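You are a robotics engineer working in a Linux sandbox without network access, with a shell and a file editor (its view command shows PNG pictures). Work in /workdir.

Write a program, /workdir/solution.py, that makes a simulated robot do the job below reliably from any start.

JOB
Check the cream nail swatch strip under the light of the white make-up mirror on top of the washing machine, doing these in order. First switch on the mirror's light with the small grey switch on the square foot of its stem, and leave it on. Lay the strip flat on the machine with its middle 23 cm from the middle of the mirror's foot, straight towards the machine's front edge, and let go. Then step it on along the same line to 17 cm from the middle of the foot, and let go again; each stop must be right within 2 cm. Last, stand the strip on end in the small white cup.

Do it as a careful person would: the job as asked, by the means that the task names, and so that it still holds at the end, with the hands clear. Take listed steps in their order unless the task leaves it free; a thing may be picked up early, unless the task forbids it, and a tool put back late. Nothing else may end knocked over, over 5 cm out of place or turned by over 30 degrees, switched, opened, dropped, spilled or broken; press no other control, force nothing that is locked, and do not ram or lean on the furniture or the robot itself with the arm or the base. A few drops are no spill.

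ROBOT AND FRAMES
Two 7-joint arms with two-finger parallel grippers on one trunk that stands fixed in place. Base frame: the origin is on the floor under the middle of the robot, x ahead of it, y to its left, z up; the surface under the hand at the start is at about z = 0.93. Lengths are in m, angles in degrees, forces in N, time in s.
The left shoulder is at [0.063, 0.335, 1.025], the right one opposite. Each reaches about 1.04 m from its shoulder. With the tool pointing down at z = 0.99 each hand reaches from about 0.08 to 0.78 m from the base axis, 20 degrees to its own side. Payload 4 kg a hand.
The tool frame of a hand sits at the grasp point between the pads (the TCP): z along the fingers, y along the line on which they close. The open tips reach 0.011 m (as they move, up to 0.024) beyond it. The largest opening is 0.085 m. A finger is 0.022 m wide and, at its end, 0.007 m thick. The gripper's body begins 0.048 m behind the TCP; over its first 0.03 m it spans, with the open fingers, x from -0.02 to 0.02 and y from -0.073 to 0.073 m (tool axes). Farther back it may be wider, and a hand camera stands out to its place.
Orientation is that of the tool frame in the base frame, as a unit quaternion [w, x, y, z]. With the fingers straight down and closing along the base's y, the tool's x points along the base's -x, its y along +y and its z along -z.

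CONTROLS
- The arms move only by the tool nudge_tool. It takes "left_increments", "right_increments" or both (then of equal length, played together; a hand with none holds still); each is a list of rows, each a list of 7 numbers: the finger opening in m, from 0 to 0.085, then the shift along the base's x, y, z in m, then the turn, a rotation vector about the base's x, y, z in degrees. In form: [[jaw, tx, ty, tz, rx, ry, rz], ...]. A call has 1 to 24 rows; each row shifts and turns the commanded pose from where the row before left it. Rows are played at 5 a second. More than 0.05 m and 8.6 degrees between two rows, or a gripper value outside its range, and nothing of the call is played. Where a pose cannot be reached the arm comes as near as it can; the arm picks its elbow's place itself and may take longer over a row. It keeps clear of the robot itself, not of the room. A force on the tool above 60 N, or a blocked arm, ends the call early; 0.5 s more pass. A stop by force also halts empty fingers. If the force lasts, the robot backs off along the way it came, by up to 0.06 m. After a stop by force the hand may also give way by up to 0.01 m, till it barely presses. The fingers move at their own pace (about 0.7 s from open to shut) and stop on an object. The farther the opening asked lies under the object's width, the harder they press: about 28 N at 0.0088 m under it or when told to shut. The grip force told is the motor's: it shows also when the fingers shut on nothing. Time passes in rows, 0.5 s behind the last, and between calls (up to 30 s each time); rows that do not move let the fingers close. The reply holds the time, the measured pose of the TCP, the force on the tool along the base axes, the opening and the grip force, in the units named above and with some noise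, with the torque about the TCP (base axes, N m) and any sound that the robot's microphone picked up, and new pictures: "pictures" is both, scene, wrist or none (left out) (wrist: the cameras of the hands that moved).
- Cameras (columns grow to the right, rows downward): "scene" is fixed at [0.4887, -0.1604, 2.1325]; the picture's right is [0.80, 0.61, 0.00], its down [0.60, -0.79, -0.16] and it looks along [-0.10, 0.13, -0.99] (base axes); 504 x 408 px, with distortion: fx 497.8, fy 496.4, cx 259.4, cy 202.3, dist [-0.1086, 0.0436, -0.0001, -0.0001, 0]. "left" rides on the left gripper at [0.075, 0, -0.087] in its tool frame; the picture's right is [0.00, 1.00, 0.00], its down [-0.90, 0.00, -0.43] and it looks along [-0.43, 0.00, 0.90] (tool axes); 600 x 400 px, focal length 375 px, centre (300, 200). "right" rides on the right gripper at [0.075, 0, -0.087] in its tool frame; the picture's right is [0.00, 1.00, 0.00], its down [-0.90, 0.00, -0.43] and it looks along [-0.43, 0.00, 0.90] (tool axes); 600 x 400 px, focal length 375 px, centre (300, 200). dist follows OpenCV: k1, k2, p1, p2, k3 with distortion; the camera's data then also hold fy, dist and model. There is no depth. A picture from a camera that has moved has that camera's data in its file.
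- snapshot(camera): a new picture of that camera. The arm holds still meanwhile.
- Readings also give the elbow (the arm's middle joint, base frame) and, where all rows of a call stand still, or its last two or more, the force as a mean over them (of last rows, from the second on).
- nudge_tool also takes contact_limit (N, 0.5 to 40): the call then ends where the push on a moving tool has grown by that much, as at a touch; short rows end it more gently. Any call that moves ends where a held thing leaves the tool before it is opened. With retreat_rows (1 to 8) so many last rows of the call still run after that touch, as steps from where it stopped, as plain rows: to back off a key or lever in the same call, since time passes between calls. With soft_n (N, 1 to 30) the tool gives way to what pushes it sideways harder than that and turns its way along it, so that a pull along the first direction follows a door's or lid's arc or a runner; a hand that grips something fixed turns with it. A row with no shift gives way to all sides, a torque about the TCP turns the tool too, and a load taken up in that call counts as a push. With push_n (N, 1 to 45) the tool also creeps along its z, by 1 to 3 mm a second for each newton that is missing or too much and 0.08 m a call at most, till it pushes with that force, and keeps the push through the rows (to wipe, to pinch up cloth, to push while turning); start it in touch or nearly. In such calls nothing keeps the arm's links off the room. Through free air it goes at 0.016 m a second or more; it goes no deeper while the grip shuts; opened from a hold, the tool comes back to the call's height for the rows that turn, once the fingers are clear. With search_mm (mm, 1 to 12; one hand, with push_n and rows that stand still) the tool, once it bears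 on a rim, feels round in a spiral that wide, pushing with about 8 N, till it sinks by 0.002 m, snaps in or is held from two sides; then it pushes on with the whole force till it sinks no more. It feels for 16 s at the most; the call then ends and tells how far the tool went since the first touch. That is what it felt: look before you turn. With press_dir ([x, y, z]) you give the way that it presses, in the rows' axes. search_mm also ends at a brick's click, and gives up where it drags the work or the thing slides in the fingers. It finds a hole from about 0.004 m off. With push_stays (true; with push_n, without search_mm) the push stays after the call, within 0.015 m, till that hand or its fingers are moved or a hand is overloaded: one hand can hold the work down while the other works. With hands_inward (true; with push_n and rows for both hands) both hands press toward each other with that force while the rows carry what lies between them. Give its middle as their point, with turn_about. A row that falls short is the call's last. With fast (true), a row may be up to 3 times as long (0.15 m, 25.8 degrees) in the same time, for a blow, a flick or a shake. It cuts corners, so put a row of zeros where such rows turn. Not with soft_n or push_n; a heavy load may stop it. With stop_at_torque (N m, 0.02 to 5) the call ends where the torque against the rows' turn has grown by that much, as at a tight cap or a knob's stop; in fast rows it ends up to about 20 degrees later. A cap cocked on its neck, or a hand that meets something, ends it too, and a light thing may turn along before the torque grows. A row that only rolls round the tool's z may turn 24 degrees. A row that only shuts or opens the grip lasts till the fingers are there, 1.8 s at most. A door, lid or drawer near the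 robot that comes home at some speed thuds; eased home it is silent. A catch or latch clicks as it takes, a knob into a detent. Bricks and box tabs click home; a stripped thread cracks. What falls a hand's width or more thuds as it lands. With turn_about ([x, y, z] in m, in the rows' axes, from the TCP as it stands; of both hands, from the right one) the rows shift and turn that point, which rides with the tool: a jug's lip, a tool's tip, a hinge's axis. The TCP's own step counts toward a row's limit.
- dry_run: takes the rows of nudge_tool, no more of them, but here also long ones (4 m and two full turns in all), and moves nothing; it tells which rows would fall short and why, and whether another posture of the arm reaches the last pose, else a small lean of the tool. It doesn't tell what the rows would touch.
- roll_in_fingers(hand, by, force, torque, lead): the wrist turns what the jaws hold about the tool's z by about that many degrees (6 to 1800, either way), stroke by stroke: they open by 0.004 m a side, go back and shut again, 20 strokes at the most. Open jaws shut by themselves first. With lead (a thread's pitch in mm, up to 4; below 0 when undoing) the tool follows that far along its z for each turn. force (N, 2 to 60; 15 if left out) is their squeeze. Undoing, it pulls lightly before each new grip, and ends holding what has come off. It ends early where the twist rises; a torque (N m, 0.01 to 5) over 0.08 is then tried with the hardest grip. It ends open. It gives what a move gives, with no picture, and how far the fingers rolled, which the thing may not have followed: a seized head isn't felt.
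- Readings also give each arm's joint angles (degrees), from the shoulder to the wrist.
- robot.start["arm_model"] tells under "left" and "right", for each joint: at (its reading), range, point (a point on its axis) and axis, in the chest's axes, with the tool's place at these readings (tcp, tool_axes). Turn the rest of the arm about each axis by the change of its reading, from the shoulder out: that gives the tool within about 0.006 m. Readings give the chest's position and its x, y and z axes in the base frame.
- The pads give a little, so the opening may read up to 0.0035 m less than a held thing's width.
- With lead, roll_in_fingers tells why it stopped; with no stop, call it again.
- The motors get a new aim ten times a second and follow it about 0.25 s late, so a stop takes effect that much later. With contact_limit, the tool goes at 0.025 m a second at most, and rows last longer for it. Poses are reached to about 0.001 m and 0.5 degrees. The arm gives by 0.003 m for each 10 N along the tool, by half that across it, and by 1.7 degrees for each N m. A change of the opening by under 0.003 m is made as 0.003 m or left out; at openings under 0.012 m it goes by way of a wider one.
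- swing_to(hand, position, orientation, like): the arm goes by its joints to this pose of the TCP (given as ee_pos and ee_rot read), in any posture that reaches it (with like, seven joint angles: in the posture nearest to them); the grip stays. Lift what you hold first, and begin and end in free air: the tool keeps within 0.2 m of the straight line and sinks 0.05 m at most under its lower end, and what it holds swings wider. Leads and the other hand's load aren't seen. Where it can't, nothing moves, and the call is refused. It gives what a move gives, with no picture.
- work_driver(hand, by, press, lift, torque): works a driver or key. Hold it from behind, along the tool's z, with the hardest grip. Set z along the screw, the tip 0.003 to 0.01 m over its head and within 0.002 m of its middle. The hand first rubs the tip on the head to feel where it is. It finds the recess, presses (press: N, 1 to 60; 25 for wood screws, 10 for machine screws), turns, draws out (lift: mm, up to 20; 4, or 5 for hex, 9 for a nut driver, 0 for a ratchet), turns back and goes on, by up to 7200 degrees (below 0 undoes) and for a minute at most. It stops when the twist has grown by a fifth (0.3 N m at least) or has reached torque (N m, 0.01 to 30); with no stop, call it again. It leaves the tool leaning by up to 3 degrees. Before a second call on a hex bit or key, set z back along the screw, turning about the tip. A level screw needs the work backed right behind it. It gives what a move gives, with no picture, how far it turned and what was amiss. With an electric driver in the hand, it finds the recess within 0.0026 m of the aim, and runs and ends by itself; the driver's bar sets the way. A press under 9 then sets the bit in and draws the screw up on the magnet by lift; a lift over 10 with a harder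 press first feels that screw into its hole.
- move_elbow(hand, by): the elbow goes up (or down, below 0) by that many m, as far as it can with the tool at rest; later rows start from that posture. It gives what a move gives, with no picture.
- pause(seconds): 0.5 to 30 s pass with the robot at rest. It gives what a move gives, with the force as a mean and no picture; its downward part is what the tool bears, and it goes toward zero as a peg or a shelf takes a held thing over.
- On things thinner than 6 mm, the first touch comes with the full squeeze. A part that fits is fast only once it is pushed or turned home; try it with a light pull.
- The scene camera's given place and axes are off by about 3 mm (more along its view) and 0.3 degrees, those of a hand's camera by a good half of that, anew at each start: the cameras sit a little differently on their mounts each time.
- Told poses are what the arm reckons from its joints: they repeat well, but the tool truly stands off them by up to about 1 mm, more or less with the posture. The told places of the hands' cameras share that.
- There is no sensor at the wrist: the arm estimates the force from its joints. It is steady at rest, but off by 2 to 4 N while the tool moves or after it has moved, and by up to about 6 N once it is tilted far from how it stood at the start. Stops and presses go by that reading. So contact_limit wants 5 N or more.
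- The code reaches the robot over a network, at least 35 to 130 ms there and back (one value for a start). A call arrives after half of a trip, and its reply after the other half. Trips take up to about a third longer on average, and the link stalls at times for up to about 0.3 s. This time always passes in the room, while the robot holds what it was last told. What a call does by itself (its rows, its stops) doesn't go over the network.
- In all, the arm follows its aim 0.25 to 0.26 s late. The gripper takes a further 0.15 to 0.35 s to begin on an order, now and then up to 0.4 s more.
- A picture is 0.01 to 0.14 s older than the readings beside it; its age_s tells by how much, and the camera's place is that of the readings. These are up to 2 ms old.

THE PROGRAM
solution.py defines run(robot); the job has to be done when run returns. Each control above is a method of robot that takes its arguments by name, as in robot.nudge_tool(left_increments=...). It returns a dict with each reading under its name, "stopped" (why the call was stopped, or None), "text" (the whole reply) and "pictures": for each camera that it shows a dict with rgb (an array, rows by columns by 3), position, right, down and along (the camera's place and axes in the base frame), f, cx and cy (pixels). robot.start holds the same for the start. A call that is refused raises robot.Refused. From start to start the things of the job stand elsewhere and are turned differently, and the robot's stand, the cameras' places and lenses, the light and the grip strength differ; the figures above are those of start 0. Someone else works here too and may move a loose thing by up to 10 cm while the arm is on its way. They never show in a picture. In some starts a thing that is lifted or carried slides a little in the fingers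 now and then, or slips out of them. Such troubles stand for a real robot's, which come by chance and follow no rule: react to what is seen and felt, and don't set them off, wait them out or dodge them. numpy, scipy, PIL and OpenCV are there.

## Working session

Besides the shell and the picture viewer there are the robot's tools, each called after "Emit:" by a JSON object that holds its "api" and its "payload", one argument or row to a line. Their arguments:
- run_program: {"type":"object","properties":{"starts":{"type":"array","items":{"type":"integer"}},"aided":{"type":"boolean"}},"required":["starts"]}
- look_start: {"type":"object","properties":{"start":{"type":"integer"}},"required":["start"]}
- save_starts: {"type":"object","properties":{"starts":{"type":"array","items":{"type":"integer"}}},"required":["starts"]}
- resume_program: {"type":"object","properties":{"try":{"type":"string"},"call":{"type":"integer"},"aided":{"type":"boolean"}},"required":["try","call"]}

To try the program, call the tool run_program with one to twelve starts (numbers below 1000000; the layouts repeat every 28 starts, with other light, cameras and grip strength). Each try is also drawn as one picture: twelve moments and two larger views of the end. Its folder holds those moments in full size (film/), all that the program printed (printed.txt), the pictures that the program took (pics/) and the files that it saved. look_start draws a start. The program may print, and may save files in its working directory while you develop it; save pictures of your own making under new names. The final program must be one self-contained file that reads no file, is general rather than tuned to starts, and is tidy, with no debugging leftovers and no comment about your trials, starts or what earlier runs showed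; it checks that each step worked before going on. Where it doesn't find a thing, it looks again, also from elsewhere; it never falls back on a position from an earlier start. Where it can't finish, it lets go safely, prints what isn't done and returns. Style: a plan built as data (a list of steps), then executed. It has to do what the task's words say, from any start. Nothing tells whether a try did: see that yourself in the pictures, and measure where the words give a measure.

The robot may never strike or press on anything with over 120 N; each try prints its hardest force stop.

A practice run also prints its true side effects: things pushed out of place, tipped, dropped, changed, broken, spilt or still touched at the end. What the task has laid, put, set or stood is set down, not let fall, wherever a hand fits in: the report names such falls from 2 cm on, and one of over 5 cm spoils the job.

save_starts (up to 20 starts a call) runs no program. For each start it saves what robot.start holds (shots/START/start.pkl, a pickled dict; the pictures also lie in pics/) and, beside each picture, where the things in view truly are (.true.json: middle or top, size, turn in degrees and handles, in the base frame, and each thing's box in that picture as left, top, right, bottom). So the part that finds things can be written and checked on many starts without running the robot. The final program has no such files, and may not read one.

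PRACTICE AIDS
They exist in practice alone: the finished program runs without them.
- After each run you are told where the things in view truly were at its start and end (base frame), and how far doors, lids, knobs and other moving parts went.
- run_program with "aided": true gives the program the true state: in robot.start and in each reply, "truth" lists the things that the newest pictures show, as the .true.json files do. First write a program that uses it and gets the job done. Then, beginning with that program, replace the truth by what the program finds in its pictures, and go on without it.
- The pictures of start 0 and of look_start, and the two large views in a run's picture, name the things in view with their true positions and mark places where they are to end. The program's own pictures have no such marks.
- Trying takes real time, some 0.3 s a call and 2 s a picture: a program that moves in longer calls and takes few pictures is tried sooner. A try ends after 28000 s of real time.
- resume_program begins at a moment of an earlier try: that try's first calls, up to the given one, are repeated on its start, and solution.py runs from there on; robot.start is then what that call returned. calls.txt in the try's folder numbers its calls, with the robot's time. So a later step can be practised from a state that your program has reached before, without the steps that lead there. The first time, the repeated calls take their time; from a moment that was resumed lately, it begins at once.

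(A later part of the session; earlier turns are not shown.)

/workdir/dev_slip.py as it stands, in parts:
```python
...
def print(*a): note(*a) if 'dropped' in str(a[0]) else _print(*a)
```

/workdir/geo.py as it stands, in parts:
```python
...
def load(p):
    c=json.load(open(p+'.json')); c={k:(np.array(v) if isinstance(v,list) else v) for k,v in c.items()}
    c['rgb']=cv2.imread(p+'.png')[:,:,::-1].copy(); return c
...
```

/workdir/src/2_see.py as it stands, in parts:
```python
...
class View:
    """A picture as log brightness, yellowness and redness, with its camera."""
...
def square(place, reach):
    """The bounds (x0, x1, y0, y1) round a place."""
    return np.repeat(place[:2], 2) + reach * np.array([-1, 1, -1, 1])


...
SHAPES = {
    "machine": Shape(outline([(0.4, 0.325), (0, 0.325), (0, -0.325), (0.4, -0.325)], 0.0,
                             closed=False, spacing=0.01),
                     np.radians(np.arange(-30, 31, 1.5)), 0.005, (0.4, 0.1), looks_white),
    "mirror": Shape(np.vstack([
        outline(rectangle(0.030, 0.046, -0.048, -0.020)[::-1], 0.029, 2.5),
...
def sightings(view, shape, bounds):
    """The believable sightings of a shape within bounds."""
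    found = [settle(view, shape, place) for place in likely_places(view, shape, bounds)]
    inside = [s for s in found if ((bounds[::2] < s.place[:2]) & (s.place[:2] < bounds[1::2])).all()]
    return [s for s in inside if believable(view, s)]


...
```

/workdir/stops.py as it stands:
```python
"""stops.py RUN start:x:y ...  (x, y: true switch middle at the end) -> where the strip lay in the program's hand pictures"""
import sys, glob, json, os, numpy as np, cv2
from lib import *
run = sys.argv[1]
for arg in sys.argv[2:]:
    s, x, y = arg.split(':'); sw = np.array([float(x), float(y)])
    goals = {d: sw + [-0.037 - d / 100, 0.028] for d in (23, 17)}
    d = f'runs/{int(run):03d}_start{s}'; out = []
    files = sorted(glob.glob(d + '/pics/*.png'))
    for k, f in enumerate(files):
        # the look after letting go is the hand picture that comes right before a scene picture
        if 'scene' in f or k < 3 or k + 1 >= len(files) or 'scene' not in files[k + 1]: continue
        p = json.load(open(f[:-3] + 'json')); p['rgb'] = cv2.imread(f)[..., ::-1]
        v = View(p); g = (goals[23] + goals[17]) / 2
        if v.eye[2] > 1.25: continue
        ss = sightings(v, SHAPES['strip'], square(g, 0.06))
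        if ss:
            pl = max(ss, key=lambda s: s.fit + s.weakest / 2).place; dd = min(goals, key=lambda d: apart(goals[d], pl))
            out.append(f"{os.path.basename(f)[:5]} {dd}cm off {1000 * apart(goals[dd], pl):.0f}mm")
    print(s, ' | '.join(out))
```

View /workdir/runs/020_start1421/film.png

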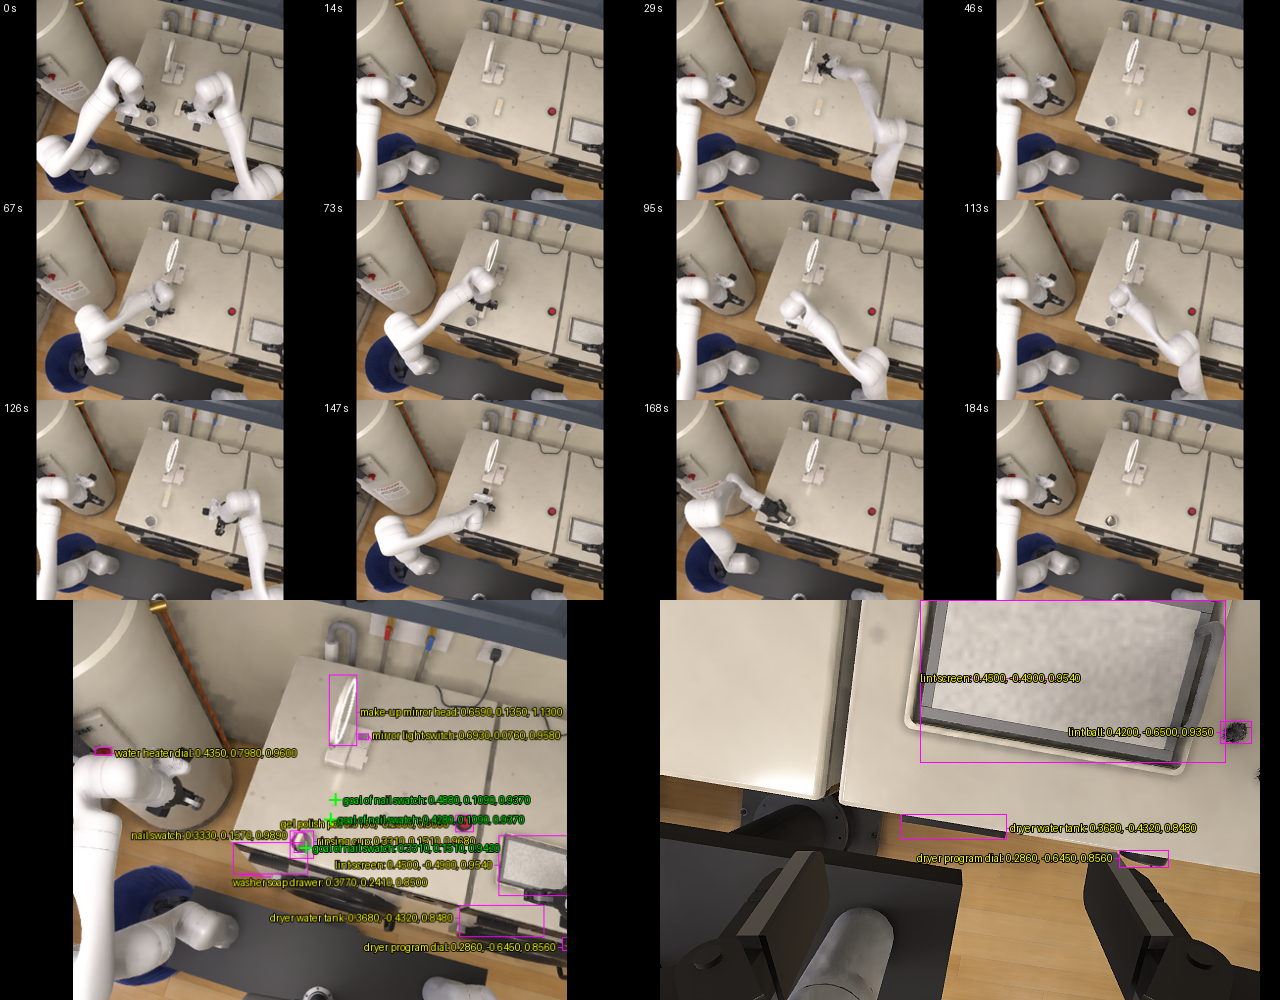

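```bash
cd /workdir; export OMP_NUM_THREADS=1; ls runs/020_start1427/pics/*.png runs/020_start1421/pics/*.png | xargs -n1 basename | tr '\n' ' '; echo; python3 - <<'E'
import json,cv2,numpy as np,glob
from L import *
tiles=[]
def V(f):
    p=json.load(open(f[:-3]+'json')); p['rgb']=cv2.imread(f)[...,::-1]; return View(p)
for s,g in (('1421',(0.458,0.109)),('1427',(0.665,-0.026))):
    for f in sorted(glob.glob(f'runs/020_start{s}/pics/*.png')):
        if 'scene' in f or '000_' in f: continue
        v=V(f); ss=sightings(v,SHAPES['strip'],square(g,.15))
        out=[max(ss,key=lambda s:s.fit+s.weakest/2).place.round(3)] if ss else []
        if s=='1421':
            ss=sightings(v,SHAPES['mirror'],square((.658,.113),.05))
            if ss: m=max(ss,key=lambda s:s.fit+s.weakest/2); out.append(('mirror',m.place[:2].round(4),round(np.degrees(m.place[2]),1)))
        print(s,f.split('/')[-1],out)
E
```

```text
000_left.png 000_right.png 000_scene.png 005_scene.png 008_right.png 012_right.png 019_right.png 020_scene.png 025_left.png 029_left.png 042_left.png 043_scene.png 044_scene.png 051_right.png 055_right.png 067_right.png 068_scene.png 069_scene.png 076_left.png 079_left.png 084_scene.png 088_left.png 090_left.png 101_scene.png 000_left.png 000_right.png 000_scene.png 005_scene.png 008_right.png 012_right.png 018_right.png 019_scene.png 024_left.png 028_left.png 041_left.png 042_scene.png 043_scene.png 045_left.png 049_left.png 062_left.png 063_scene.png 064_scene.png 067_left.png 070_left.png 073_scene.png 078_scene.png 081_right.png 084_right.png 089_scene.png 093_right.png 095_right.png 105_scene.png 
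1421 008_right.png [('mirror', array([0.6581, 0.1198]), np.float64(0.2))]
1421 012_right.png []
1421 019_right.png [('mirror', array([0.6576, 0.1153]), np.float64(-2.3))]
1421 025_left.png [array([0.466, 0.032, 0.004])]
1421 029_left.png [array([0.467, 0.032, 0.   ])]
1421 042_left.png [array([0.427, 0.113, 0.004])]
1421 051_right.png [array([0.423, 0.113, 0.   ]), ('mirror', array([0.6429, 0.1116]), np.float64(-3.4))]
1421 055_right.png [array([ 0.421,  0.113, -0.006])]
1421 067_right.png [array([ 0.486,  0.112, -0.004])]
1421 076_left.png [array([ 0.489,  0.11 , -0.006])]
1421 079_left.png [array([ 0.49 ,  0.111, -0.01 ])]
1421 088_left.png []
1421 090_left.png []
1427 008_right.png []
1427 012_right.png []
1427 018_right.png []
1427 024_left.png [array([ 0.524, -0.091, -0.004])]
1427 028_left.png [array([ 0.525, -0.091, -0.004])]
1427 041_left.png [array([ 0.635, -0.023,  0.004])]
1427 045_left.png [array([ 0.634, -0.023, -0.004])]
1427 049_left.png [array([ 0.634, -0.023,  0.   ])]
1427 062_left.png [array([ 0.696, -0.024, -0.006])]
1427 067_left.png [array([ 0.695, -0.024, -0.006])]
1427 070_left.png []
1427 081_right.png [array([ 0.631, -0.064,  0.   ])]
1427 084_right.png [array([ 0.631, -0.064,  0.   ])]
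1427 093_right.png []
1427 095_right.png []
```

Emit:
{"api": "run_program", "payload": {
  "starts": [2801,2806,2807,2809,2810,2811,2812,2814,2822,2823,2824,2826],
  "aided": false
}}

```text
start 2801: the program ran to its end; ended at 166 s after 74 calls; force stops 0; side effects: none; picture: runs/021_start2801/film.png
truly, at the start (base frame, m): mirror light switch middle [0.748, -0.02, 0.958], turned to -0.0 degrees (shut 0.0, open 24.0); nail swatch middle [0.428, -0.126, 0.937], turned 90.0 degrees; washer top top [0.625, 0.025, 0.93], turned -90.0 degrees; rinsing cup middle [0.457, 0.168, 0.968], turned 11.0 degrees; washer soap drawer middle [0.377, 0.241, 0.85], slid to 0.0 (shut 0.0, open 0.2); washer power button middle [0.294, -0.155, 0.84], slid to -0.0 (shut 0.0, open 0.002); washer program dial middle [0.286, 0.03, 0.856], turned to -0.0 degrees (shut 0.0, open 315.0); washer start button middle [0.294, -0.26, 0.84], slid to -0.0 (shut 0.0, open 0.002); make-up mirror head middle [0.711, 0.039, 1.13], turned to 0.0 degrees (shut 0.0, open 60.0); make-up mirror lid middle [0.681, -0.023, 0.956], turned to -0.0 degrees (shut 0.0, open 92.0)
truly, at the end (base frame, m): mirror light switch middle [0.748, -0.018, 0.958], turned to 24.0 degrees (shut 0.0, open 24.0); nail swatch middle [0.46, 0.168, 0.989], turned -49.0 degrees; washer top top [0.625, 0.025, 0.93], turned -90.0 degrees; rinsing cup middle [0.457, 0.168, 0.968], turned 12.0 degrees; lint screen middle [0.45, -0.49, 0.954], turned 0.0 degrees; dryer water tank middle [0.368, -0.432, 0.848], slid to 0.0 (shut 0.0, open 0.2); lint ball middle [0.42, -0.65, 0.935], turned 150.0 degrees; lint ball middle [0.39, -0.69, 0.935], turned 0.0 degrees; washer soap drawer middle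 [0.377, 0.241, 0.85], slid to 0.0 (shut 0.0, open 0.2); dryer program dial middle [0.286, -0.645, 0.856], turned to -0.0 degrees (shut 0.0, open 315.0); lint ball middle [0.52, -0.68, 0.935], turned 100.0 degrees; lint ball middle [0.45, -0.73, 0.935], turned 50.0 degrees
truly, parts that move: mirror light switch turns from 0 (shut) to 24 (open) degrees: -0 at the start, -0 to 24 on the way, 24 at the end; washer soap drawer slides from 0 (shut) to 200 (open) mm: 0 at the start, 0 to 0 on the way, 0 at the end; washer power button slides from 0 (shut) to 2 (open) mm: -0 at the start, -0 to -0 on the way, -0 at the end; washer program dial turns from 0 (shut) to 315 (open) degrees: -0 at the start, -0 to -0 on the way, -0 at the end; washer start button slides from 0 (shut) to 2 (open) mm: -0 at the start, -0 to -0 on the way, -0 at the end; make-up mirror head turns from 0 (shut) to 60 (open) degrees: 0 at the start, 0 to 0 on the way, 0 at the end; make-up mirror lid turns from 0 (shut) to 92 (open) degrees: -0 at the start, -0 to -0 on the way, -0 at the end; dryer water tank slides from 0 (shut) to 200 (open) mm: 0 at the start, 0 to 0 on the way, 0 at the end
Done: switch on the mirror's light
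Done: lay the strip 23 cm from the mirror's foot
Done: step the strip on to 17 cm from the mirror's foot
Done: stand the strip on end in the cup

start 2806: the program ran to its end; ended at 208 s after 92 calls; force stops 0; side effects: none; picture: runs/021_start2806/film.png
truly, at the start (base frame, m): mirror light switch middle [0.682, -0.107, 0.958], turned to -0.0 degrees (shut 0.0, open 24.0); nail swatch middle [0.408, -0.264, 0.937], turned 90.0 degrees; washer top top [0.675, -0.025, 0.93], turned -90.0 degrees; rinsing cup middle [0.448, 0.135, 0.968], turned 113.0 degrees; make-up mirror head middle [0.645, -0.048, 1.13], turned to 0.0 degrees (shut 0.0, open 60.0); washer program dial middle [0.336, -0.02, 0.856], turned to -0.0 degrees (shut 0.0, open 315.0); washer power button middle [0.344, -0.205, 0.84], slid to -0.0 (shut 0.0, open 0.002); washer soap drawer middle [0.427, 0.191, 0.85], slid to 0.0 (shut 0.0, open 0.2); make-up mirror lid middle [0.615, -0.11, 0.956], turned to -0.0 degrees (shut 0.0, open 92.0); make-up mirror middle [0.645, -0.074, 1.03], turned 0.0 degrees; washer start button middle [0.344, -0.31, 0.84], slid to -0.0 (shut 0.0, open 0.002)
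truly, at the end (base frame, m): mirror light switch middle [0.682, -0.105, 0.958], turned to 24.0 degrees (shut 0.0, open 24.0); nail swatch middle [0.45, 0.121, 0.989], turned 10.0 degrees; washer top top [0.675, -0.025, 0.93], turned -90.0 degrees; rinsing cup middle [0.448, 0.135, 0.968], turned 113.0 degrees; lint screen middle [0.5, -0.54, 0.954], turned 0.0 degrees; dryer water tank middle [0.418, -0.482, 0.848], slid to 0.0 (shut 0.0, open 0.2); washer soap drawer middle [0.427, 0.191, 0.85], slid to 0.0 (shut 0.0, open 0.2); dryer program dial middle [0.336, -0.695, 0.856], turned to -0.0 degrees (shut 0.0, open 315.0); water heater dial middle [0.485, 0.748, 0.96], turned to 90.0 degrees (shut 0.0, open 180.0); gel polish pot middle [0.687, -0.31, 0.939], turned 0.0 degrees
truly, parts that move: mirror light switch turns from 0 (shut) to 24 (open) degrees: -0 at the start, -0 to 24 on the way, 24 at the end; make-up mirror head turns from 0 (shut) to 60 (open) degrees: 0 at the start, 0 to 0 on the way, 0 at the end; washer program dial turns from 0 (shut) to 315 (open) degrees: -0 at the start, -0 to -0 on the way, -0 at the end; washer power button slides from 0 (shut) to 2 (open) mm: -0 at the start, -0 to -0 on the way, -0 at the end; washer soap drawer slides from 0 (shut) to 200 (open) mm: 0 at the start, 0 to 0 on the way, 0 at the end; make-up mirror lid turns from 0 (shut) to 92 (open) degrees: -0 at the start, -0 to -0 on the way, -0 at the end; washer start button slides from 0 (shut) to 2 (open) mm: -0 at the start, -0 to -0 on the way, -0 at the end; water heater dial turns from 0 (shut) to 180 (open) degrees: 90 at the start, 90 to 90 on the way, 90 at the end
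Done: switch on the mirror's light
Done: lay the strip 23 cm from the mirror's foot
Done: step the strip on to 17 cm from the mirror's foot
Setback while trying to stand the strip on end in the cup: stopped in row 9 (left hand): the held thing left the tool; the commanded pose is now the measured one
Done: stand the strip on end in the cup

start 2807: the program ran to its end; ended at 167 s after 74 calls; force stops 0; side effects: none; picture: runs/021_start2807/film.png
truly, at the start (base frame, m): mirror light switch middle [0.909, 0.003, 0.958], turned to -0.0 degrees (shut 0.0, open 24.0); nail swatch middle [0.479, -0.243, 0.937], turned 90.0 degrees; washer top top [0.675, 0.025, 0.93], turned -90.0 degrees; rinsing cup middle [0.489, 0.308, 0.968], turned -94.0 degrees; washer power button middle [0.344, -0.155, 0.84], slid to -0.0 (shut 0.0, open 0.002); washer program dial middle [0.336, 0.03, 0.856], turned to -0.0 degrees (shut 0.0, open 315.0); washer soap drawer middle [0.427, 0.241, 0.85], slid to 0.0 (shut 0.0, open 0.2); washer start button middle [0.344, -0.26, 0.84], slid to -0.0 (shut 0.0, open 0.002); gel polish pot middle [0.671, -0.26, 0.939], turned 0.0 degrees
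truly, at the end (base frame, m): mirror light switch middle [0.909, 0.004, 0.958], turned to 24.0 degrees (shut 0.0, open 24.0); nail swatch middle [0.487, 0.307, 0.989], turned -30.0 degrees; washer top top [0.675, 0.025, 0.93], turned -90.0 degrees; rinsing cup middle [0.489, 0.308, 0.968], turned -94.0 degrees; lint screen middle [0.5, -0.49, 0.954], turned 0.0 degrees; dryer water tank middle [0.418, -0.432, 0.848], slid to 0.0 (shut 0.0, open 0.2); lint ball middle [0.47, -0.65, 0.935], turned 150.0 degrees; washer soap drawer middle [0.427, 0.241, 0.85], slid to 0.0 (shut 0.0, open 0.2); dryer program dial middle [0.336, -0.645, 0.856], turned to -0.0 degrees (shut 0.0, open 315.0); gel polish pot middle [0.671, -0.26, 0.939], turned 0.0 degrees
truly, parts that move: mirror light switch turns from 0 (shut) to 24 (open) degrees: -0 at the start, -0 to 24 on the way, 24 at the end; washer power button slides from 0 (shut) to 2 (open) mm: -0 at the start, -0 to -0 on the way, -0 at the end; washer program dial turns from 0 (shut) to 315 (open) degrees: -0 at the start, -0 to -0 on the way, -0 at the end; washer soap drawer slides from 0 (shut) to 200 (open) mm: 0 at the start, 0 to 0 on the way, 0 at the end; washer start button slides from 0 (shut) to 2 (open) mm: -0 at the start, -0 to -0 on the way, -0 at the end; dryer water tank slides from 0 (shut) to 200 (open) mm: 0 at the start, 0 to 0 on the way, 0 at the end; dryer program dial turns from 0 (shut) to 315 (open) degrees: -0 at the start, -0 to -0 on the way, -0 at the end; make-up mirror lid turns from 0 (shut) to 92 (open) degrees: -0 at the start, -0 to -0 on the way, -0 at the end
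Done: switch on the mirror's light
Done: lay the strip 23 cm from the mirror's foot
Done: step the strip on to 17 cm from the mirror's foot
Done: stand the strip on end in the cup

start 2809: the program ran to its end; ended at 233 s after 104 calls; force stops 0; side effects: none; picture: runs/021_start2809/film.png
truly, at the start (base frame, m): mirror light switch middle [0.777, -0.159, 0.958], turned to -0.0 degrees (shut 0.0, open 24.0); nail swatch middle [0.516, -0.217, 0.937], turned 90.0 degrees; washer top top [0.625, -0.025, 0.93], turned -90.0 degrees; rinsing cup middle [0.534, 0.099, 0.968], turned 66.0 degrees; washer program dial middle [0.286, -0.02, 0.856], turned to -0.0 degrees (shut 0.0, open 315.0); washer power button middle [0.294, -0.205, 0.84], slid to -0.0 (shut 0.0, open 0.002); washer start button middle [0.294, -0.31, 0.84], slid to -0.0 (shut 0.0, open 0.002); washer soap drawer middle [0.377, 0.191, 0.85], slid to 0.0 (shut 0.0, open 0.2); make-up mirror head middle [0.74, -0.1, 1.13], turned to 0.0 degrees (shut 0.0, open 60.0); gel polish pot middle [0.607, -0.31, 0.939], turned 0.0 degrees
truly, at the end (base frame, m): mirror light switch middle [0.776, -0.158, 0.958], turned to 23.9 degrees (shut 0.0, open 24.0); nail swatch middle [0.535, 0.098, 0.989], turned -8.0 degrees; washer top top [0.625, -0.025, 0.93], turned -90.0 degrees; rinsing cup middle [0.534, 0.099, 0.968], turned 66.0 degrees; lint screen middle [0.45, -0.54, 0.954], turned 0.0 degrees; dryer water tank middle [0.368, -0.482, 0.848], slid to 0.0 (shut 0.0, open 0.2); gel polish pot middle [0.607, -0.31, 0.939], turned 0.0 degrees; washer soap drawer middle [0.377, 0.191, 0.85], slid to 0.0 (shut 0.0, open 0.2); dryer program dial middle [0.286, -0.695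, 0.856], turned to -0.0 degrees (shut 0.0, open 315.0)
truly, parts that move: mirror light switch turns from 0 (shut) to 24 (open) degrees: -0 at the start, -0 to 24 on the way, 23.9 at the end; washer program dial turns from 0 (shut) to 315 (open) degrees: -0 at the start, -0 to -0 on the way, -0 at the end; washer power button slides from 0 (shut) to 2 (open) mm: -0 at the start, -0 to -0 on the way, -0 at the end; washer start button slides from 0 (shut) to 2 (open) mm: -0 at the start, -0 to -0 on the way, -0 at the end; washer soap drawer slides from 0 (shut) to 200 (open) mm: 0 at the start, 0 to 0 on the way, 0 at the end; make-up mirror head turns from 0 (shut) to 60 (open) degrees: 0 at the start, 0 to 0 on the way, 0 at the end; dryer water tank slides from 0 (shut) to 200 (open) mm: 0 at the start, 0 to 0 on the way, 0 at the end; make-up mirror lid turns from 0 (shut) to 92 (open) degrees: -0 at the start, -0 to -0 on the way, -0 at the end
Done: switch on the mirror's light
Done: lay the strip 23 cm from the mirror's foot
Done: step the strip on to 17 cm from the mirror's foot
Setback while trying to stand the strip on end in the cup: the cup isn't where it was expected
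Done: stand the strip on end in the cup

start 2810: the program ran to its end; ended at 193 s after 87 calls; force stops 0; side effects: none; picture: runs/021_start2810/film.png
truly, at the start (base frame, m): mirror light switch middle [0.891, -0.113, 0.958], turned to -0.0 degrees (shut 0.0, open 24.0); nail swatch middle [0.526, -0.194, 0.937], turned 90.0 degrees; washer top top [0.725, -0.025, 0.93], turned -90.0 degrees; rinsing cup middle [0.779, 0.148, 0.968], turned 166.0 degrees; washer power button middle [0.394, -0.205, 0.84], slid to -0.0 (shut 0.0, open 0.002); washer program dial middle [0.386, -0.02, 0.856], turned to -0.0 degrees (shut 0.0, open 315.0); washer soap drawer middle [0.477, 0.191, 0.85], slid to 0.0 (shut 0.0, open 0.2); washer start button middle [0.394, -0.31, 0.84], slid to -0.0 (shut 0.0, open 0.002)
truly, at the end (base frame, m): mirror light switch middle [0.891, -0.111, 0.958], turned to 24.0 degrees (shut 0.0, open 24.0); nail swatch middle [0.778, 0.149, 0.989], turned -131.0 degrees; washer top top [0.725, -0.025, 0.93], turned -90.0 degrees; rinsing cup middle [0.779, 0.148, 0.968], turned 166.0 degrees; lint screen middle [0.55, -0.54, 0.954], turned 0.0 degrees; washer start button middle [0.394, -0.31, 0.84], slid to -0.0 (shut 0.0, open 0.002); dryer water tank middle [0.468, -0.482, 0.848], slid to 0.0 (shut 0.0, open 0.2); washer power button middle [0.394, -0.205, 0.84], slid to -0.0 (shut 0.0, open 0.002); lint ball middle [0.52, -0.7, 0.935], turned 150.0 degrees; washer soap drawer middle [0.477, 0.191, 0.85], slid to 0.0 (shut 0.0, open 0.2); dryer program dial middle [0.386, -0.695, 0.856], turned to -0.0 degrees (shut 0.0, open 315.0); lint ball middle [0.49, -0.74, 0.935], turned 0.0 degrees; water heater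 dial middle [0.535, 0.748, 0.96], turned to 90.0 degrees (shut 0.0, open 180.0)
truly, parts that move: mirror light switch turns from 0 (shut) to 24 (open) degrees: -0 at the start, -0 to 24 on the way, 24 at the end; washer power button slides from 0 (shut) to 2 (open) mm: -0 at the start, -0 to -0 on the way, -0 at the end; washer program dial turns from 0 (shut) to 315 (open) degrees: -0 at the start, -0 to -0 on the way, -0 at the end; washer soap drawer slides from 0 (shut) to 200 (open) mm: 0 at the start, 0 to 0 on the way, 0 at the end; washer start button slides from 0 (shut) to 2 (open) mm: -0 at the start, -0 to -0 on the way, -0 at the end; water heater dial turns from 0 (shut) to 180 (open) degrees: 90 at the start, 90 to 90 on the way, 90 at the end; dryer water tank slides from 0 (shut) to 200 (open) mm: 0 at the start, 0 to 0 on the way, 0 at the end; dryer program dial turns from 0 (shut) to 315 (open) degrees: -0 at the start, -0 to -0 on the way, -0 at the end
Done: switch on the mirror's light
Done: lay the strip 23 cm from the mirror's foot
Done: step the strip on to 17 cm from the mirror's foot
Done: stand the strip on end in the cup

start 2811: the program ran to its end; ended at 167 s after 73 calls; force stops 0; side effects: none; picture: runs/021_start2811/film.png
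truly, at the start (base frame, m): mirror light switch middle [0.775, 0.012, 0.958], turned to -0.0 degrees (shut 0.0, open 24.0); nail swatch middle [0.418, -0.206, 0.937], turned 90.0 degrees; washer top top [0.675, -0.025, 0.93], turned -90.0 degrees; rinsing cup middle [0.652, 0.167, 0.968], turned -67.0 degrees; washer soap drawer middle [0.427, 0.191, 0.85], slid to 0.0 (shut 0.0, open 0.2); washer program dial middle [0.336, -0.02, 0.856], turned to -0.0 degrees (shut 0.0, open 315.0); washer power button middle [0.344, -0.205, 0.84], slid to -0.0 (shut 0.0, open 0.002); make-up mirror head middle [0.738, 0.071, 1.13], turned to 0.0 degrees (shut 0.0, open 60.0); washer start button middle [0.344, -0.31, 0.84], slid to -0.0 (shut 0.0, open 0.002)
truly, at the end (base frame, m): mirror light switch middle [0.775, 0.014, 0.958], turned to 24.0 degrees (shut 0.0, open 24.0); nail swatch middle [0.655, 0.168, 0.989], turned -130.0 degrees; washer top top [0.675, -0.025, 0.93], turned -90.0 degrees; rinsing cup middle [0.653, 0.167, 0.968], turned -67.0 degrees; lint screen middle [0.5, -0.54, 0.954], turned 0.0 degrees; dryer water tank middle [0.418, -0.482, 0.848], slid to 0.0 (shut 0.0, open 0.2); washer soap drawer middle [0.427, 0.191, 0.85], slid to 0.0 (shut 0.0, open 0.2); dryer program dial middle [0.336, -0.695, 0.856], turned to -0.0 degrees (shut 0.0, open 315.0); water heater dial middle [0.485, 0.748, 0.96], turned to 90.0 degrees (shut 0.0, open 180.0); gel polish pot middle [0.699, -0.31, 0.939], turned 0.0 degrees
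truly, parts that move: mirror light switch turns from 0 (shut) to 24 (open) degrees: -0 at the start, -0 to 24 on the way, 24 at the end; washer soap drawer slides from 0 (shut) to 200 (open) mm: 0 at the start, 0 to 0 on the way, 0 at the end; washer program dial turns from 0 (shut) to 315 (open) degrees: -0 at the start, -0 to -0 on the way, -0 at the end; washer power button slides from 0 (shut) to 2 (open) mm: -0 at the start, -0 to -0 on the way, -0 at the end; make-up mirror head turns from 0 (shut) to 60 (open) degrees: 0 at the start, 0 to 0 on the way, 0 at the end; washer start button slides from 0 (shut) to 2 (open) mm: -0 at the start, -0 to -0 on the way, -0 at the end; water heater dial turns from 0 (shut) to 180 (open) degrees: 90 at the start, 90 to 90 on the way, 90 at the end; dryer water tank slides from 0 (shut) to 200 (open) mm: 0 at the start, 0 to 0 on the way, 0 at the end
Done: switch on the mirror's light
Done: lay the strip 23 cm from the mirror's foot
Done: step the strip on to 17 cm from the mirror's foot
Done: stand the strip on end in the cup

start 2812: the program ran to its end; ended at 157 s after 75 calls; force stops 0; side effects: none; picture: runs/021_start2812/film.png
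truly, at the start (base frame, m): mirror light switch middle [0.712, -0.001, 0.958], turned to -0.0 degrees (shut 0.0, open 24.0); nail swatch middle [0.52, -0.051, 0.937], turned 90.0 degrees; washer top top [0.625, -0.025, 0.93], turned -90.0 degrees; rinsing cup middle [0.461, 0.158, 0.968], turned 123.0 degrees; make-up mirror head middle [0.675, 0.058, 1.13], turned to 0.0 degrees (shut 0.0, open 60.0); washer program dial middle [0.286, -0.02, 0.856], turned to -0.0 degrees (shut 0.0, open 315.0); washer power button middle [0.294, -0.205, 0.84], slid to -0.0 (shut 0.0, open 0.002); washer soap drawer middle [0.377, 0.191, 0.85], slid to 0.0 (shut 0.0, open 0.2); make-up mirror lid middle [0.645, -0.004, 0.956], turned to -0.0 degrees (shut 0.0, open 92.0); washer start button middle [0.294, -0.31, 0.84], slid to -0.0 (shut 0.0, open 0.002); gel polish pot middle [0.611, -0.31, 0.939], turned 0.0 degrees; make-up mirror middle [0.675, 0.032, 1.03], turned 0.0 degrees
truly, at the end (base frame, m): mirror light switch middle [0.712, 0.0, 0.958], turned to 24.0 degrees (shut 0.0, open 24.0); nail swatch middle [0.465, 0.16, 0.989], turned -50.0 degrees; washer top top [0.625, -0.025, 0.93], turned -90.0 degrees; rinsing cup middle [0.461, 0.158, 0.968], turned 123.0 degrees; lint screen middle [0.45, -0.54, 0.954], turned 0.0 degrees; dryer water tank middle [0.368, -0.482, 0.848], slid to 0.0 (shut 0.0, open 0.2); lint ball middle [0.42, -0.7, 0.935], turned 150.0 degrees; gel polish pot middle [0.611, -0.31, 0.939], turned 0.0 degrees; washer soap drawer middle [0.377, 0.191, 0.85], slid to 0.0 (shut 0.0, open 0.2); lint ball middle [0.39, -0.74, 0.935], turned 0.0 degrees; water heater dial middle [0.435, 0.748, 0.96], turned to 90.0 degrees (shut 0.0, open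 180.0); dryer program dial middle [0.286, -0.695, 0.856], turned to -0.0 degrees (shut 0.0, open 315.0); lint ball middle [0.52, -0.73, 0.935], turned 100.0 degrees; lint ball middle [0.45, -0.78, 0.935], turned 50.0 degrees
truly, parts that move: mirror light switch turns from 0 (shut) to 24 (open) degrees: -0 at the start, -0 to 24 on the way, 24 at the end; make-up mirror head turns from 0 (shut) to 60 (open) degrees: 0 at the start, 0 to 0 on the way, 0 at the end; washer program dial turns from 0 (shut) to 315 (open) degrees: -0 at the start, -0 to -0 on the way, -0 at the end; washer power button slides from 0 (shut) to 2 (open) mm: -0 at the start, -0 to -0 on the way, -0 at the end; washer soap drawer slides from 0 (shut) to 200 (open) mm: 0 at the start, 0 to 0 on the way, 0 at the end; make-up mirror lid turns from 0 (shut) to 92 (open) degrees: -0 at the start, -0 to -0 on the way, -0 at the end; washer start button slides from 0 (shut) to 2 (open) mm: -0 at the start, -0 to -0 on the way, -0 at the end; water heater dial turns from 0 (shut) to 180 (open) degrees: 90 at the start, 90 to 90 on the way, 90 at the end
Done: switch on the mirror's light
Done: lay the strip 23 cm from the mirror's foot
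Done: step the strip on to 17 cm from the mirror's foot
Done: stand the strip on end in the cup

start 2814: the program ran to its end; ended at 290 s after 129 calls; force stops 0; side effects: none; picture: runs/021_start2814/film.png
truly, at the start (base frame, m): mirror light switch middle [0.709, 0.011, 0.958], turned to -0.0 degrees (shut 0.0, open 24.0); nail swatch middle [0.544, -0.283, 0.937], turned 90.0 degrees; washer top top [0.675, -0.025, 0.93], turned -90.0 degrees; rinsing cup middle [0.564, 0.261, 0.968], turned 178.0 degrees; make-up mirror head middle [0.672, 0.07, 1.13], turned to 0.0 degrees (shut 0.0, open 60.0); washer program dial middle [0.336, -0.02, 0.856], turned to -0.0 degrees (shut 0.0, open 315.0); washer power button middle [0.344, -0.205, 0.84], slid to -0.0 (shut 0.0, open 0.002); gel polish pot middle [0.62, -0.215, 0.939], turned 0.0 degrees; washer soap drawer middle [0.427, 0.191, 0.85], slid to 0.0 (shut 0.0, open 0.2); make-up mirror lid middle [0.642, 0.008, 0.956], turned to -0.0 degrees (shut 0.0, open 92.0); washer start button middle [0.344, -0.31, 0.84], slid to -0.0 (shut 0.0, open 0.002); make-up mirror middle [0.672, 0.044, 1.03], turned 0.0 degrees
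truly, at the end (base frame, m): mirror light switch middle [0.709, 0.013, 0.958], turned to 24.0 degrees (shut 0.0, open 24.0); nail swatch middle [0.564, 0.258, 0.989], turned -130.0 degrees; washer top top [0.675, -0.025, 0.93], turned -90.0 degrees; rinsing cup middle [0.565, 0.261, 0.968], turned 178.0 degrees; lint screen middle [0.5, -0.54, 0.954], turned 0.0 degrees; dryer water tank middle [0.418, -0.482, 0.848], slid to 0.0 (shut 0.0, open 0.2); lint ball middle [0.47, -0.7, 0.935], turned 150.0 degrees; washer soap drawer middle [0.427, 0.191, 0.85], slid to 0.0 (shut 0.0, open 0.2); dryer program dial middle [0.336, -0.695, 0.856], turned to -0.0 degrees (shut 0.0, open 315.0); gel polish pot middle [0.62, -0.215, 0.939], turned 0.0 degrees; lint ball middle [0.57, -0.73, 0.935], turned 100.0 degrees
truly, parts that move: mirror light switch turns from 0 (shut) to 24 (open) degrees: -0 at the start, -0 to 24 on the way, 24 at the end; make-up mirror head turns from 0 (shut) to 60 (open) degrees: 0 at the start, 0 to 0 on the way, 0 at the end; washer program dial turns from 0 (shut) to 315 (open) degrees: -0 at the start, -0 to -0 on the way, -0 at the end; washer power button slides from 0 (shut) to 2 (open) mm: -0 at the start, -0 to -0 on the way, -0 at the end; washer soap drawer slides from 0 (shut) to 200 (open) mm: 0 at the start, 0 to 0 on the way, 0 at the end; make-up mirror lid turns from 0 (shut) to 92 (open) degrees: -0 at the start, -0 to -0 on the way, -0 at the end; washer start button slides from 0 (shut) to 2 (open) mm: -0 at the start, -0 to -0 on the way, -0 at the end; dryer water tank slides from 0 (shut) to 200 (open) mm: 0 at the start, 0 to 0 on the way, 0 at the end
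Done: switch on the mirror's light
Setback while trying to lay the strip 23 cm from the mirror's foot: the strip isn't where it was expected
Setback while trying to lay the strip 23 cm from the mirror's foot: the strip isn't where it was expected
Setback while trying to lay the strip 23 cm from the mirror's foot: not found: strip
Done: lay the strip 23 cm from the mirror's foot
Done: step the strip on to 17 cm from the mirror's foot
Setback while trying to stand the strip on end in the cup: the cup isn't where it was expected
Done: stand the strip on end in the cup

start 2822: the program ran to its end; ended at 176 s after 85 calls; force stops 0; side effects: none; picture: runs/021_start2822/film.png
truly, at the start (base frame, m): mirror light switch middle [0.663, 0.075, 0.958], turned to -0.0 degrees (shut 0.0, open 24.0); nail swatch middle [0.361, -0.307, 0.937], turned 90.0 degrees; washer top top [0.625, -0.025, 0.93], turned -90.0 degrees; rinsing cup middle [0.608, 0.228, 0.968], turned -113.0 degrees; make-up mirror head middle [0.626, 0.134, 1.13], turned to 0.0 degrees (shut 0.0, open 60.0); washer soap drawer middle [0.377, 0.191, 0.85], slid to 0.0 (shut 0.0, open 0.2); gel polish pot middle [0.57, -0.233, 0.939], turned 0.0 degrees; washer program dial middle [0.286, -0.02, 0.856], turned to -0.0 degrees (shut 0.0, open 315.0); make-up mirror lid middle [0.596, 0.072, 0.956], turned to -0.0 degrees (shut 0.0, open 92.0); washer power button middle [0.294, -0.205, 0.84], slid to -0.0 (shut 0.0, open 0.002); make-up mirror middle [0.626, 0.108, 1.03], turned 0.0 degrees; washer start button middle [0.294, -0.31, 0.84], slid to -0.0 (shut 0.0, open 0.002)
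truly, at the end (base frame, m): mirror light switch middle [0.663, 0.076, 0.958], turned to 24.0 degrees (shut 0.0, open 24.0); nail swatch middle [0.611, 0.228, 0.989], turned -150.0 degrees; washer top top [0.625, -0.025, 0.93], turned -90.0 degrees; rinsing cup middle [0.608, 0.228, 0.968], turned -113.0 degrees; lint screen middle [0.45, -0.54, 0.954], turned 0.0 degrees; dryer water tank middle [0.368, -0.482, 0.848], slid to 0.0 (shut 0.0, open 0.2); gel polish pot middle [0.57, -0.233, 0.939], turned 0.0 degrees; washer soap drawer middle [0.377, 0.191, 0.85], slid to 0.0 (shut 0.0, open 0.2); dryer program dial middle [0.286, -0.695, 0.856], turned to -0.0 degrees (shut 0.0, open 315.0); make-up mirror head middle [0.626, 0.134, 1.13], turned to 0.0 degrees (shut 0.0, open 60.0); lint ball middle [0.45, -0.78, 0.935], turned 50.0 degrees
truly, parts that move: mirror light switch turns from 0 (shut) to 24 (open) degrees: -0 at the start, -0 to 24 on the way, 24 at the end; make-up mirror head turns from 0 (shut) to 60 (open) degrees: 0 at the start, 0 to 0 on the way, 0 at the end; washer soap drawer slides from 0 (shut) to 200 (open) mm: 0 at the start, 0 to 0 on the way, 0 at the end; washer program dial turns from 0 (shut) to 315 (open) degrees: -0 at the start, -0 to -0 on the way, -0 at the end; make-up mirror lid turns from 0 (shut) to 92 (open) degrees: -0 at the start, -0 to -0 on the way, -0 at the end; washer power button slides from 0 (shut) to 2 (open) mm: -0 at the start, -0 to -0 on the way, -0 at the end; washer start button slides from 0 (shut) to 2 (open) mm: -0 at the start, -0 to -0 on the way, -0 at the end; dryer water tank slides from 0 (shut) to 200 (open) mm: 0 at the start, 0 to 0 on the way, 0 at the end
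Done: switch on the mirror's light
Done: lay the strip 23 cm from the mirror's foot
Done: step the strip on to 17 cm from the mirror's foot
Done: stand the strip on end in the cup

start 2823: the program ran to its end; ended at 168 s after 74 calls; force stops 0; side effects: none; picture: runs/021_start2823/film.png
truly, at the start (base frame, m): mirror light switch middle [0.877, -0.17, 0.958], turned to -0.0 degrees (shut 0.0, open 24.0); nail swatch middle [0.55, -0.135, 0.937], turned 90.0 degrees; washer top top [0.725, -0.025, 0.93], turned -90.0 degrees; rinsing cup middle [0.456, 0.1, 0.968], turned 75.0 degrees; washer start button middle [0.394, -0.31, 0.84], slid to -0.0 (shut 0.0, open 0.002); washer power button middle [0.394, -0.205, 0.84], slid to -0.0 (shut 0.0, open 0.002); washer program dial middle [0.386, -0.02, 0.856], turned to -0.0 degrees (shut 0.0, open 315.0); washer soap drawer middle [0.477, 0.191, 0.85], slid to 0.0 (shut 0.0, open 0.2); lint screen middle [0.55, -0.54, 0.954], turned 0.0 degrees; dryer water tank middle [0.468, -0.482, 0.848], slid to 0.0 (shut 0.0, open 0.2)
truly, at the end (base frame, m): mirror light switch middle [0.877, -0.168, 0.958], turned to 24.0 degrees (shut 0.0, open 24.0); nail swatch middle [0.46, 0.098, 0.989], turned -170.0 degrees; washer top top [0.725, -0.025, 0.93], turned -90.0 degrees; rinsing cup middle [0.456, 0.1, 0.968], turned 75.0 degrees; lint screen middle [0.55, -0.54, 0.954], turned 0.0 degrees; washer start button middle [0.394, -0.31, 0.84], slid to -0.0 (shut 0.0, open 0.002); dryer water tank middle [0.468, -0.482, 0.848], slid to 0.0 (shut 0.0, open 0.2); washer power button middle [0.394, -0.205, 0.84], slid to -0.0 (shut 0.0, open 0.002); washer soap drawer middle [0.477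, 0.191, 0.85], slid to 0.0 (shut 0.0, open 0.2); dryer program dial middle [0.386, -0.695, 0.856], turned to -0.0 degrees (shut 0.0, open 315.0)
truly, parts that move: mirror light switch turns from 0 (shut) to 24 (open) degrees: -0 at the start, -0 to 24 on the way, 24 at the end; washer start button slides from 0 (shut) to 2 (open) mm: -0 at the start, -0 to -0 on the way, -0 at the end; washer power button slides from 0 (shut) to 2 (open) mm: -0 at the start, -0 to -0 on the way, -0 at the end; washer program dial turns from 0 (shut) to 315 (open) degrees: -0 at the start, -0 to -0 on the way, -0 at the end; washer soap drawer slides from 0 (shut) to 200 (open) mm: 0 at the start, 0 to 0 on the way, 0 at the end; dryer water tank slides from 0 (shut) to 200 (open) mm: 0 at the start, 0 to 0 on the way, 0 at the end; make-up mirror head turns from 0 (shut) to 60 (open) degrees: 0 at the start, 0 to 0 on the way, 0 at the end; make-up mirror lid turns from 0 (shut) to 92 (open) degrees: -0 at the start, -0 to -0 on the way, -0 at the end
Done: switch on the mirror's light
Done: lay the strip 23 cm from the mirror's foot
Done: step the strip on to 17 cm from the mirror's foot
Done: stand the strip on end in the cup

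start 2824: the program ran to its end; ended at 279 s after 112 calls; force stops 0; side effects: none; picture: runs/021_start2824/film.png
truly, at the start (base frame, m): mirror light switch middle [0.717, 0.082, 0.958], turned to -0.0 degrees (shut 0.0, open 24.0); nail swatch middle [0.402, -0.006, 0.937], turned 90.0 degrees; washer top top [0.625, -0.075, 0.93], turned -90.0 degrees; rinsing cup middle [0.367, 0.225, 0.968], turned -45.0 degrees; washer program dial middle [0.286, -0.07, 0.856], turned to -0.0 degrees (shut 0.0, open 315.0); washer soap drawer middle [0.377, 0.141, 0.85], slid to 0.0 (shut 0.0, open 0.2); make-up mirror head middle [0.68, 0.141, 1.13], turned to 0.0 degrees (shut 0.0, open 60.0); make-up mirror lid middle [0.65, 0.079, 0.956], turned to -0.0 degrees (shut 0.0, open 92.0); gel polish pot middle [0.57, -0.305, 0.939], turned 0.0 degrees; washer power button middle [0.294, -0.255, 0.84], slid to -0.0 (shut 0.0, open 0.002); make-up mirror middle [0.68, 0.115, 1.03], turned 0.0 degrees
truly, at the end (base frame, m): mirror light switch middle [0.717, 0.083, 0.958], turned to 24.0 degrees (shut 0.0, open 24.0); nail swatch middle [0.367, 0.227, 0.989], turned 10.0 degrees; washer top top [0.625, -0.075, 0.93], turned -90.0 degrees; rinsing cup middle [0.367, 0.225, 0.968], turned -45.0 degrees; lint screen middle [0.45, -0.59, 0.954], turned 0.0 degrees; dryer water tank middle [0.368, -0.532, 0.848], slid to 0.0 (shut 0.0, open 0.2); gel polish pot middle [0.57, -0.305, 0.939], turned 0.0 degrees; water heater dial middle [0.435, 0.698, 0.96], turned to 90.0 degrees (shut 0.0, open 180.0); washer soap drawer middle [0.377, 0.141, 0.85], slid to 0.0 (shut 0.0, open 0.2); dryer program dial middle [0.286, -0.745, 0.856], turned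 to -0.0 degrees (shut 0.0, open 315.0); make-up mirror head middle [0.68, 0.141, 1.13], turned to 0.0 degrees (shut 0.0, open 60.0)
truly, parts that move: mirror light switch turns from 0 (shut) to 24 (open) degrees: -0 at the start, -0 to 24 on the way, 24 at the end; washer program dial turns from 0 (shut) to 315 (open) degrees: -0 at the start, -0 to -0 on the way, -0 at the end; washer soap drawer slides from 0 (shut) to 200 (open) mm: 0 at the start, 0 to 0 on the way, 0 at the end; make-up mirror head turns from 0 (shut) to 60 (open) degrees: 0 at the start, 0 to 0 on the way, 0 at the end; make-up mirror lid turns from 0 (shut) to 92 (open) degrees: -0 at the start, -0 to -0 on the way, -0 at the end; washer power button slides from 0 (shut) to 2 (open) mm: -0 at the start, -0 to -0 on the way, -0 at the end; water heater dial turns from 0 (shut) to 180 (open) degrees: 90 at the start, 90 to 90 on the way, 90 at the end; washer start button slides from 0 (shut) to 2 (open) mm: -0 at the start, -0 to -0 on the way, -0 at the end
Done: switch on the mirror's light
Setback while trying to lay the strip 23 cm from the mirror's foot: stopped in row 4 (left hand): the held thing left the tool; the commanded pose is now the measured one
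Done: lay the strip 23 cm from the mirror's foot
Done: step the strip on to 17 cm from the mirror's foot
Setback while trying to stand the strip on end in the cup: the strip isn't where it was expected
Setback while trying to stand the strip on end in the cup: the strip isn't where it was expected
Done: stand the strip on end in the cup

start 2826: the program ran to its end; ended at 166 s after 73 calls; force stops 0; side effects: none; picture: runs/021_start2826/film.png
truly, at the start (base frame, m): mirror light switch middle [0.872, 0.004, 0.958], turned to -0.0 degrees (shut 0.0, open 24.0); nail swatch middle [0.646, -0.096, 0.937], turned 90.0 degrees; washer top top [0.725, 0.025, 0.93], turned -90.0 degrees; rinsing cup middle [0.544, 0.308, 0.968], turned 143.0 degrees; washer power button middle [0.394, -0.155, 0.84], slid to -0.0 (shut 0.0, open 0.002); washer soap drawer middle [0.477, 0.241, 0.85], slid to 0.0 (shut 0.0, open 0.2); washer program dial middle [0.386, 0.03, 0.856], turned to -0.0 degrees (shut 0.0, open 315.0); washer start button middle [0.394, -0.26, 0.84], slid to -0.0 (shut 0.0, open 0.002)
truly, at the end (base frame, m): mirror light switch middle [0.872, 0.006, 0.958], turned to 24.0 degrees (shut 0.0, open 24.0); nail swatch middle [0.547, 0.311, 0.989], turned -30.0 degrees; washer top top [0.725, 0.025, 0.93], turned -90.0 degrees; rinsing cup middle [0.544, 0.308, 0.968], turned 143.0 degrees; lint screen middle [0.55, -0.49, 0.954], turned 0.0 degrees; dryer water tank middle [0.468, -0.432, 0.848], slid to 0.0 (shut 0.0, open 0.2); washer start button middle [0.394, -0.26, 0.84], slid to -0.0 (shut 0.0, open 0.002); lint ball middle [0.52, -0.65, 0.935], turned 150.0 degrees; dryer program dial middle [0.386, -0.645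, 0.856], turned to -0.0 degrees (shut 0.0, open 315.0); washer soap drawer middle [0.477, 0.241, 0.85], slid to 0.0 (shut 0.0, open 0.2); lint ball middle [0.49, -0.69, 0.935], turned 0.0 degrees; washer power button middle [0.394, -0.155, 0.84], slid to -0.0 (shut 0.0, open 0.002); lint ball middle [0.55, -0.73, 0.935], turned 50.0 degrees; lint ball middle [0.62, -0.68, 0.935], turned 100.0 degrees
truly, parts that move: mirror light switch turns from 0 (shut) to 24 (open) degrees: -0 at the start, -0 to 24 on the way, 24 at the end; washer power button slides from 0 (shut) to 2 (open) mm: -0 at the start, -0 to -0 on the way, -0 at the end; washer soap drawer slides from 0 (shut) to 200 (open) mm: 0 at the start, 0 to 0 on the way, 0 at the end; washer program dial turns from 0 (shut) to 315 (open) degrees: -0 at the start, -0 to -0 on the way, -0 at the end; washer start button slides from 0 (shut) to 2 (open) mm: -0 at the start, -0 to -0 on the way, -0 at the end; dryer water tank slides from 0 (shut) to 200 (open) mm: 0 at the start, 0 to 0 on the way, 0 at the end; dryer program dial turns from 0 (shut) to 315 (open) degrees: -0 at the start, -0 to -0 on the way, -0 at the end; make-up mirror head turns from 0 (shut) to 60 (open) degrees: 0 at the start, 0 to 0 on the way, 0 at the end
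Done: switch on the mirror's light
Done: lay the strip 23 cm from the mirror's foot
Done: step the strip on to 17 cm from the mirror's foot
Done: stand the strip on end in the cup
```

```bash
cd /workdir; export OMP_NUM_THREADS=1; python3 stops.py 21 2801:0.748:-0.018 2806:0.682:-0.105 2807:0.909:0.004 2809:0.776:-0.158 2810:0.891:-0.111 2811:0.775:0.014 2812:0.712:0 2814:0.709:0.013 2822:0.663:0.076 2823:0.877:-0.168 2824:0.717:0.083 2826:0.872:0.006; for s in 2809 2814 2824; do echo $s; ls runs/021_start$s/pics/*.png | xargs -n1 basename | sed 's/.png//;s/_scene/s/;s/_left/l/;s/_right/r/' | tr '\n' ' '; echo; done
```

```text
2801 042_l 23cm off 4mm | 064_l 17cm off 4mm | 072_l 17cm off 4mm
2806 039_r 23cm off 2mm | 060_r 17cm off 2mm | 071_l 17cm off 1mm
2807 040_r 23cm off 2mm | 064_l 17cm off 1mm | 072_l 17cm off 1mm
2809 051_r 23cm off 7mm | 075_l 17cm off 3mm | 083_l 17cm off 3mm | 110_r 17cm off 7mm
2810 055_r 23cm off 3mm | 076_r 17cm off 4mm | 088_l 17cm off 1mm
2811 039_r 23cm off 3mm | 063_l 17cm off 2mm | 071_l 17cm off 1mm
2812 043_l 23cm off 4mm | 064_l 17cm off 5mm | 072_l 17cm off 5mm
2814 081_r 23cm off 4mm | 101_r 17cm off 5mm | 112_l 17cm off 0mm
2822 040_r 23cm off 7mm | 064_l 17cm off 3mm | 085_l 17cm off 2mm
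2823 042_l 23cm off 3mm | 063_l 17cm off 4mm | 071_l 17cm off 3mm
2824 063_r 23cm off 2mm | 083_r 17cm off 3mm | 118_r 17cm off 3mm
2826 039_r 23cm off 3mm | 063_l 17cm off 2mm | 071_l 17cm off 2mm
2809
000l 000r 000s 005s 008r 012r 018r 019s 022r 026r 028s 032r 034r 038r 051r 052s 053s 059l 063l 075l 076s 077s 080l 083l 088s 092l 104s 107r 110r 115s 118r 121r 131s 
2814
000l 000r 000s 005s 008r 012r 019r 020s 023r 026s 027s 029r 032r 034r 037r 040s 041s 043r 046r 048r 053l 056l 058l 062s 065r 069r 081r 082s 083s 085r 089r 101r 102s 103s 108l 112l 116s 119l 130s 132l 136l 140s 143l 145l 155s 
2824
000l 000r 000s 005s 008r 012r 019r 020s 027l 031l 043s 046r 050r 063r 064s 065s 067r 071r 083r 084s 085s 088r 091s 094r 097s 098s 100r 102r 105r 109l 114r 118r 122s 125r 128r 137s 
```

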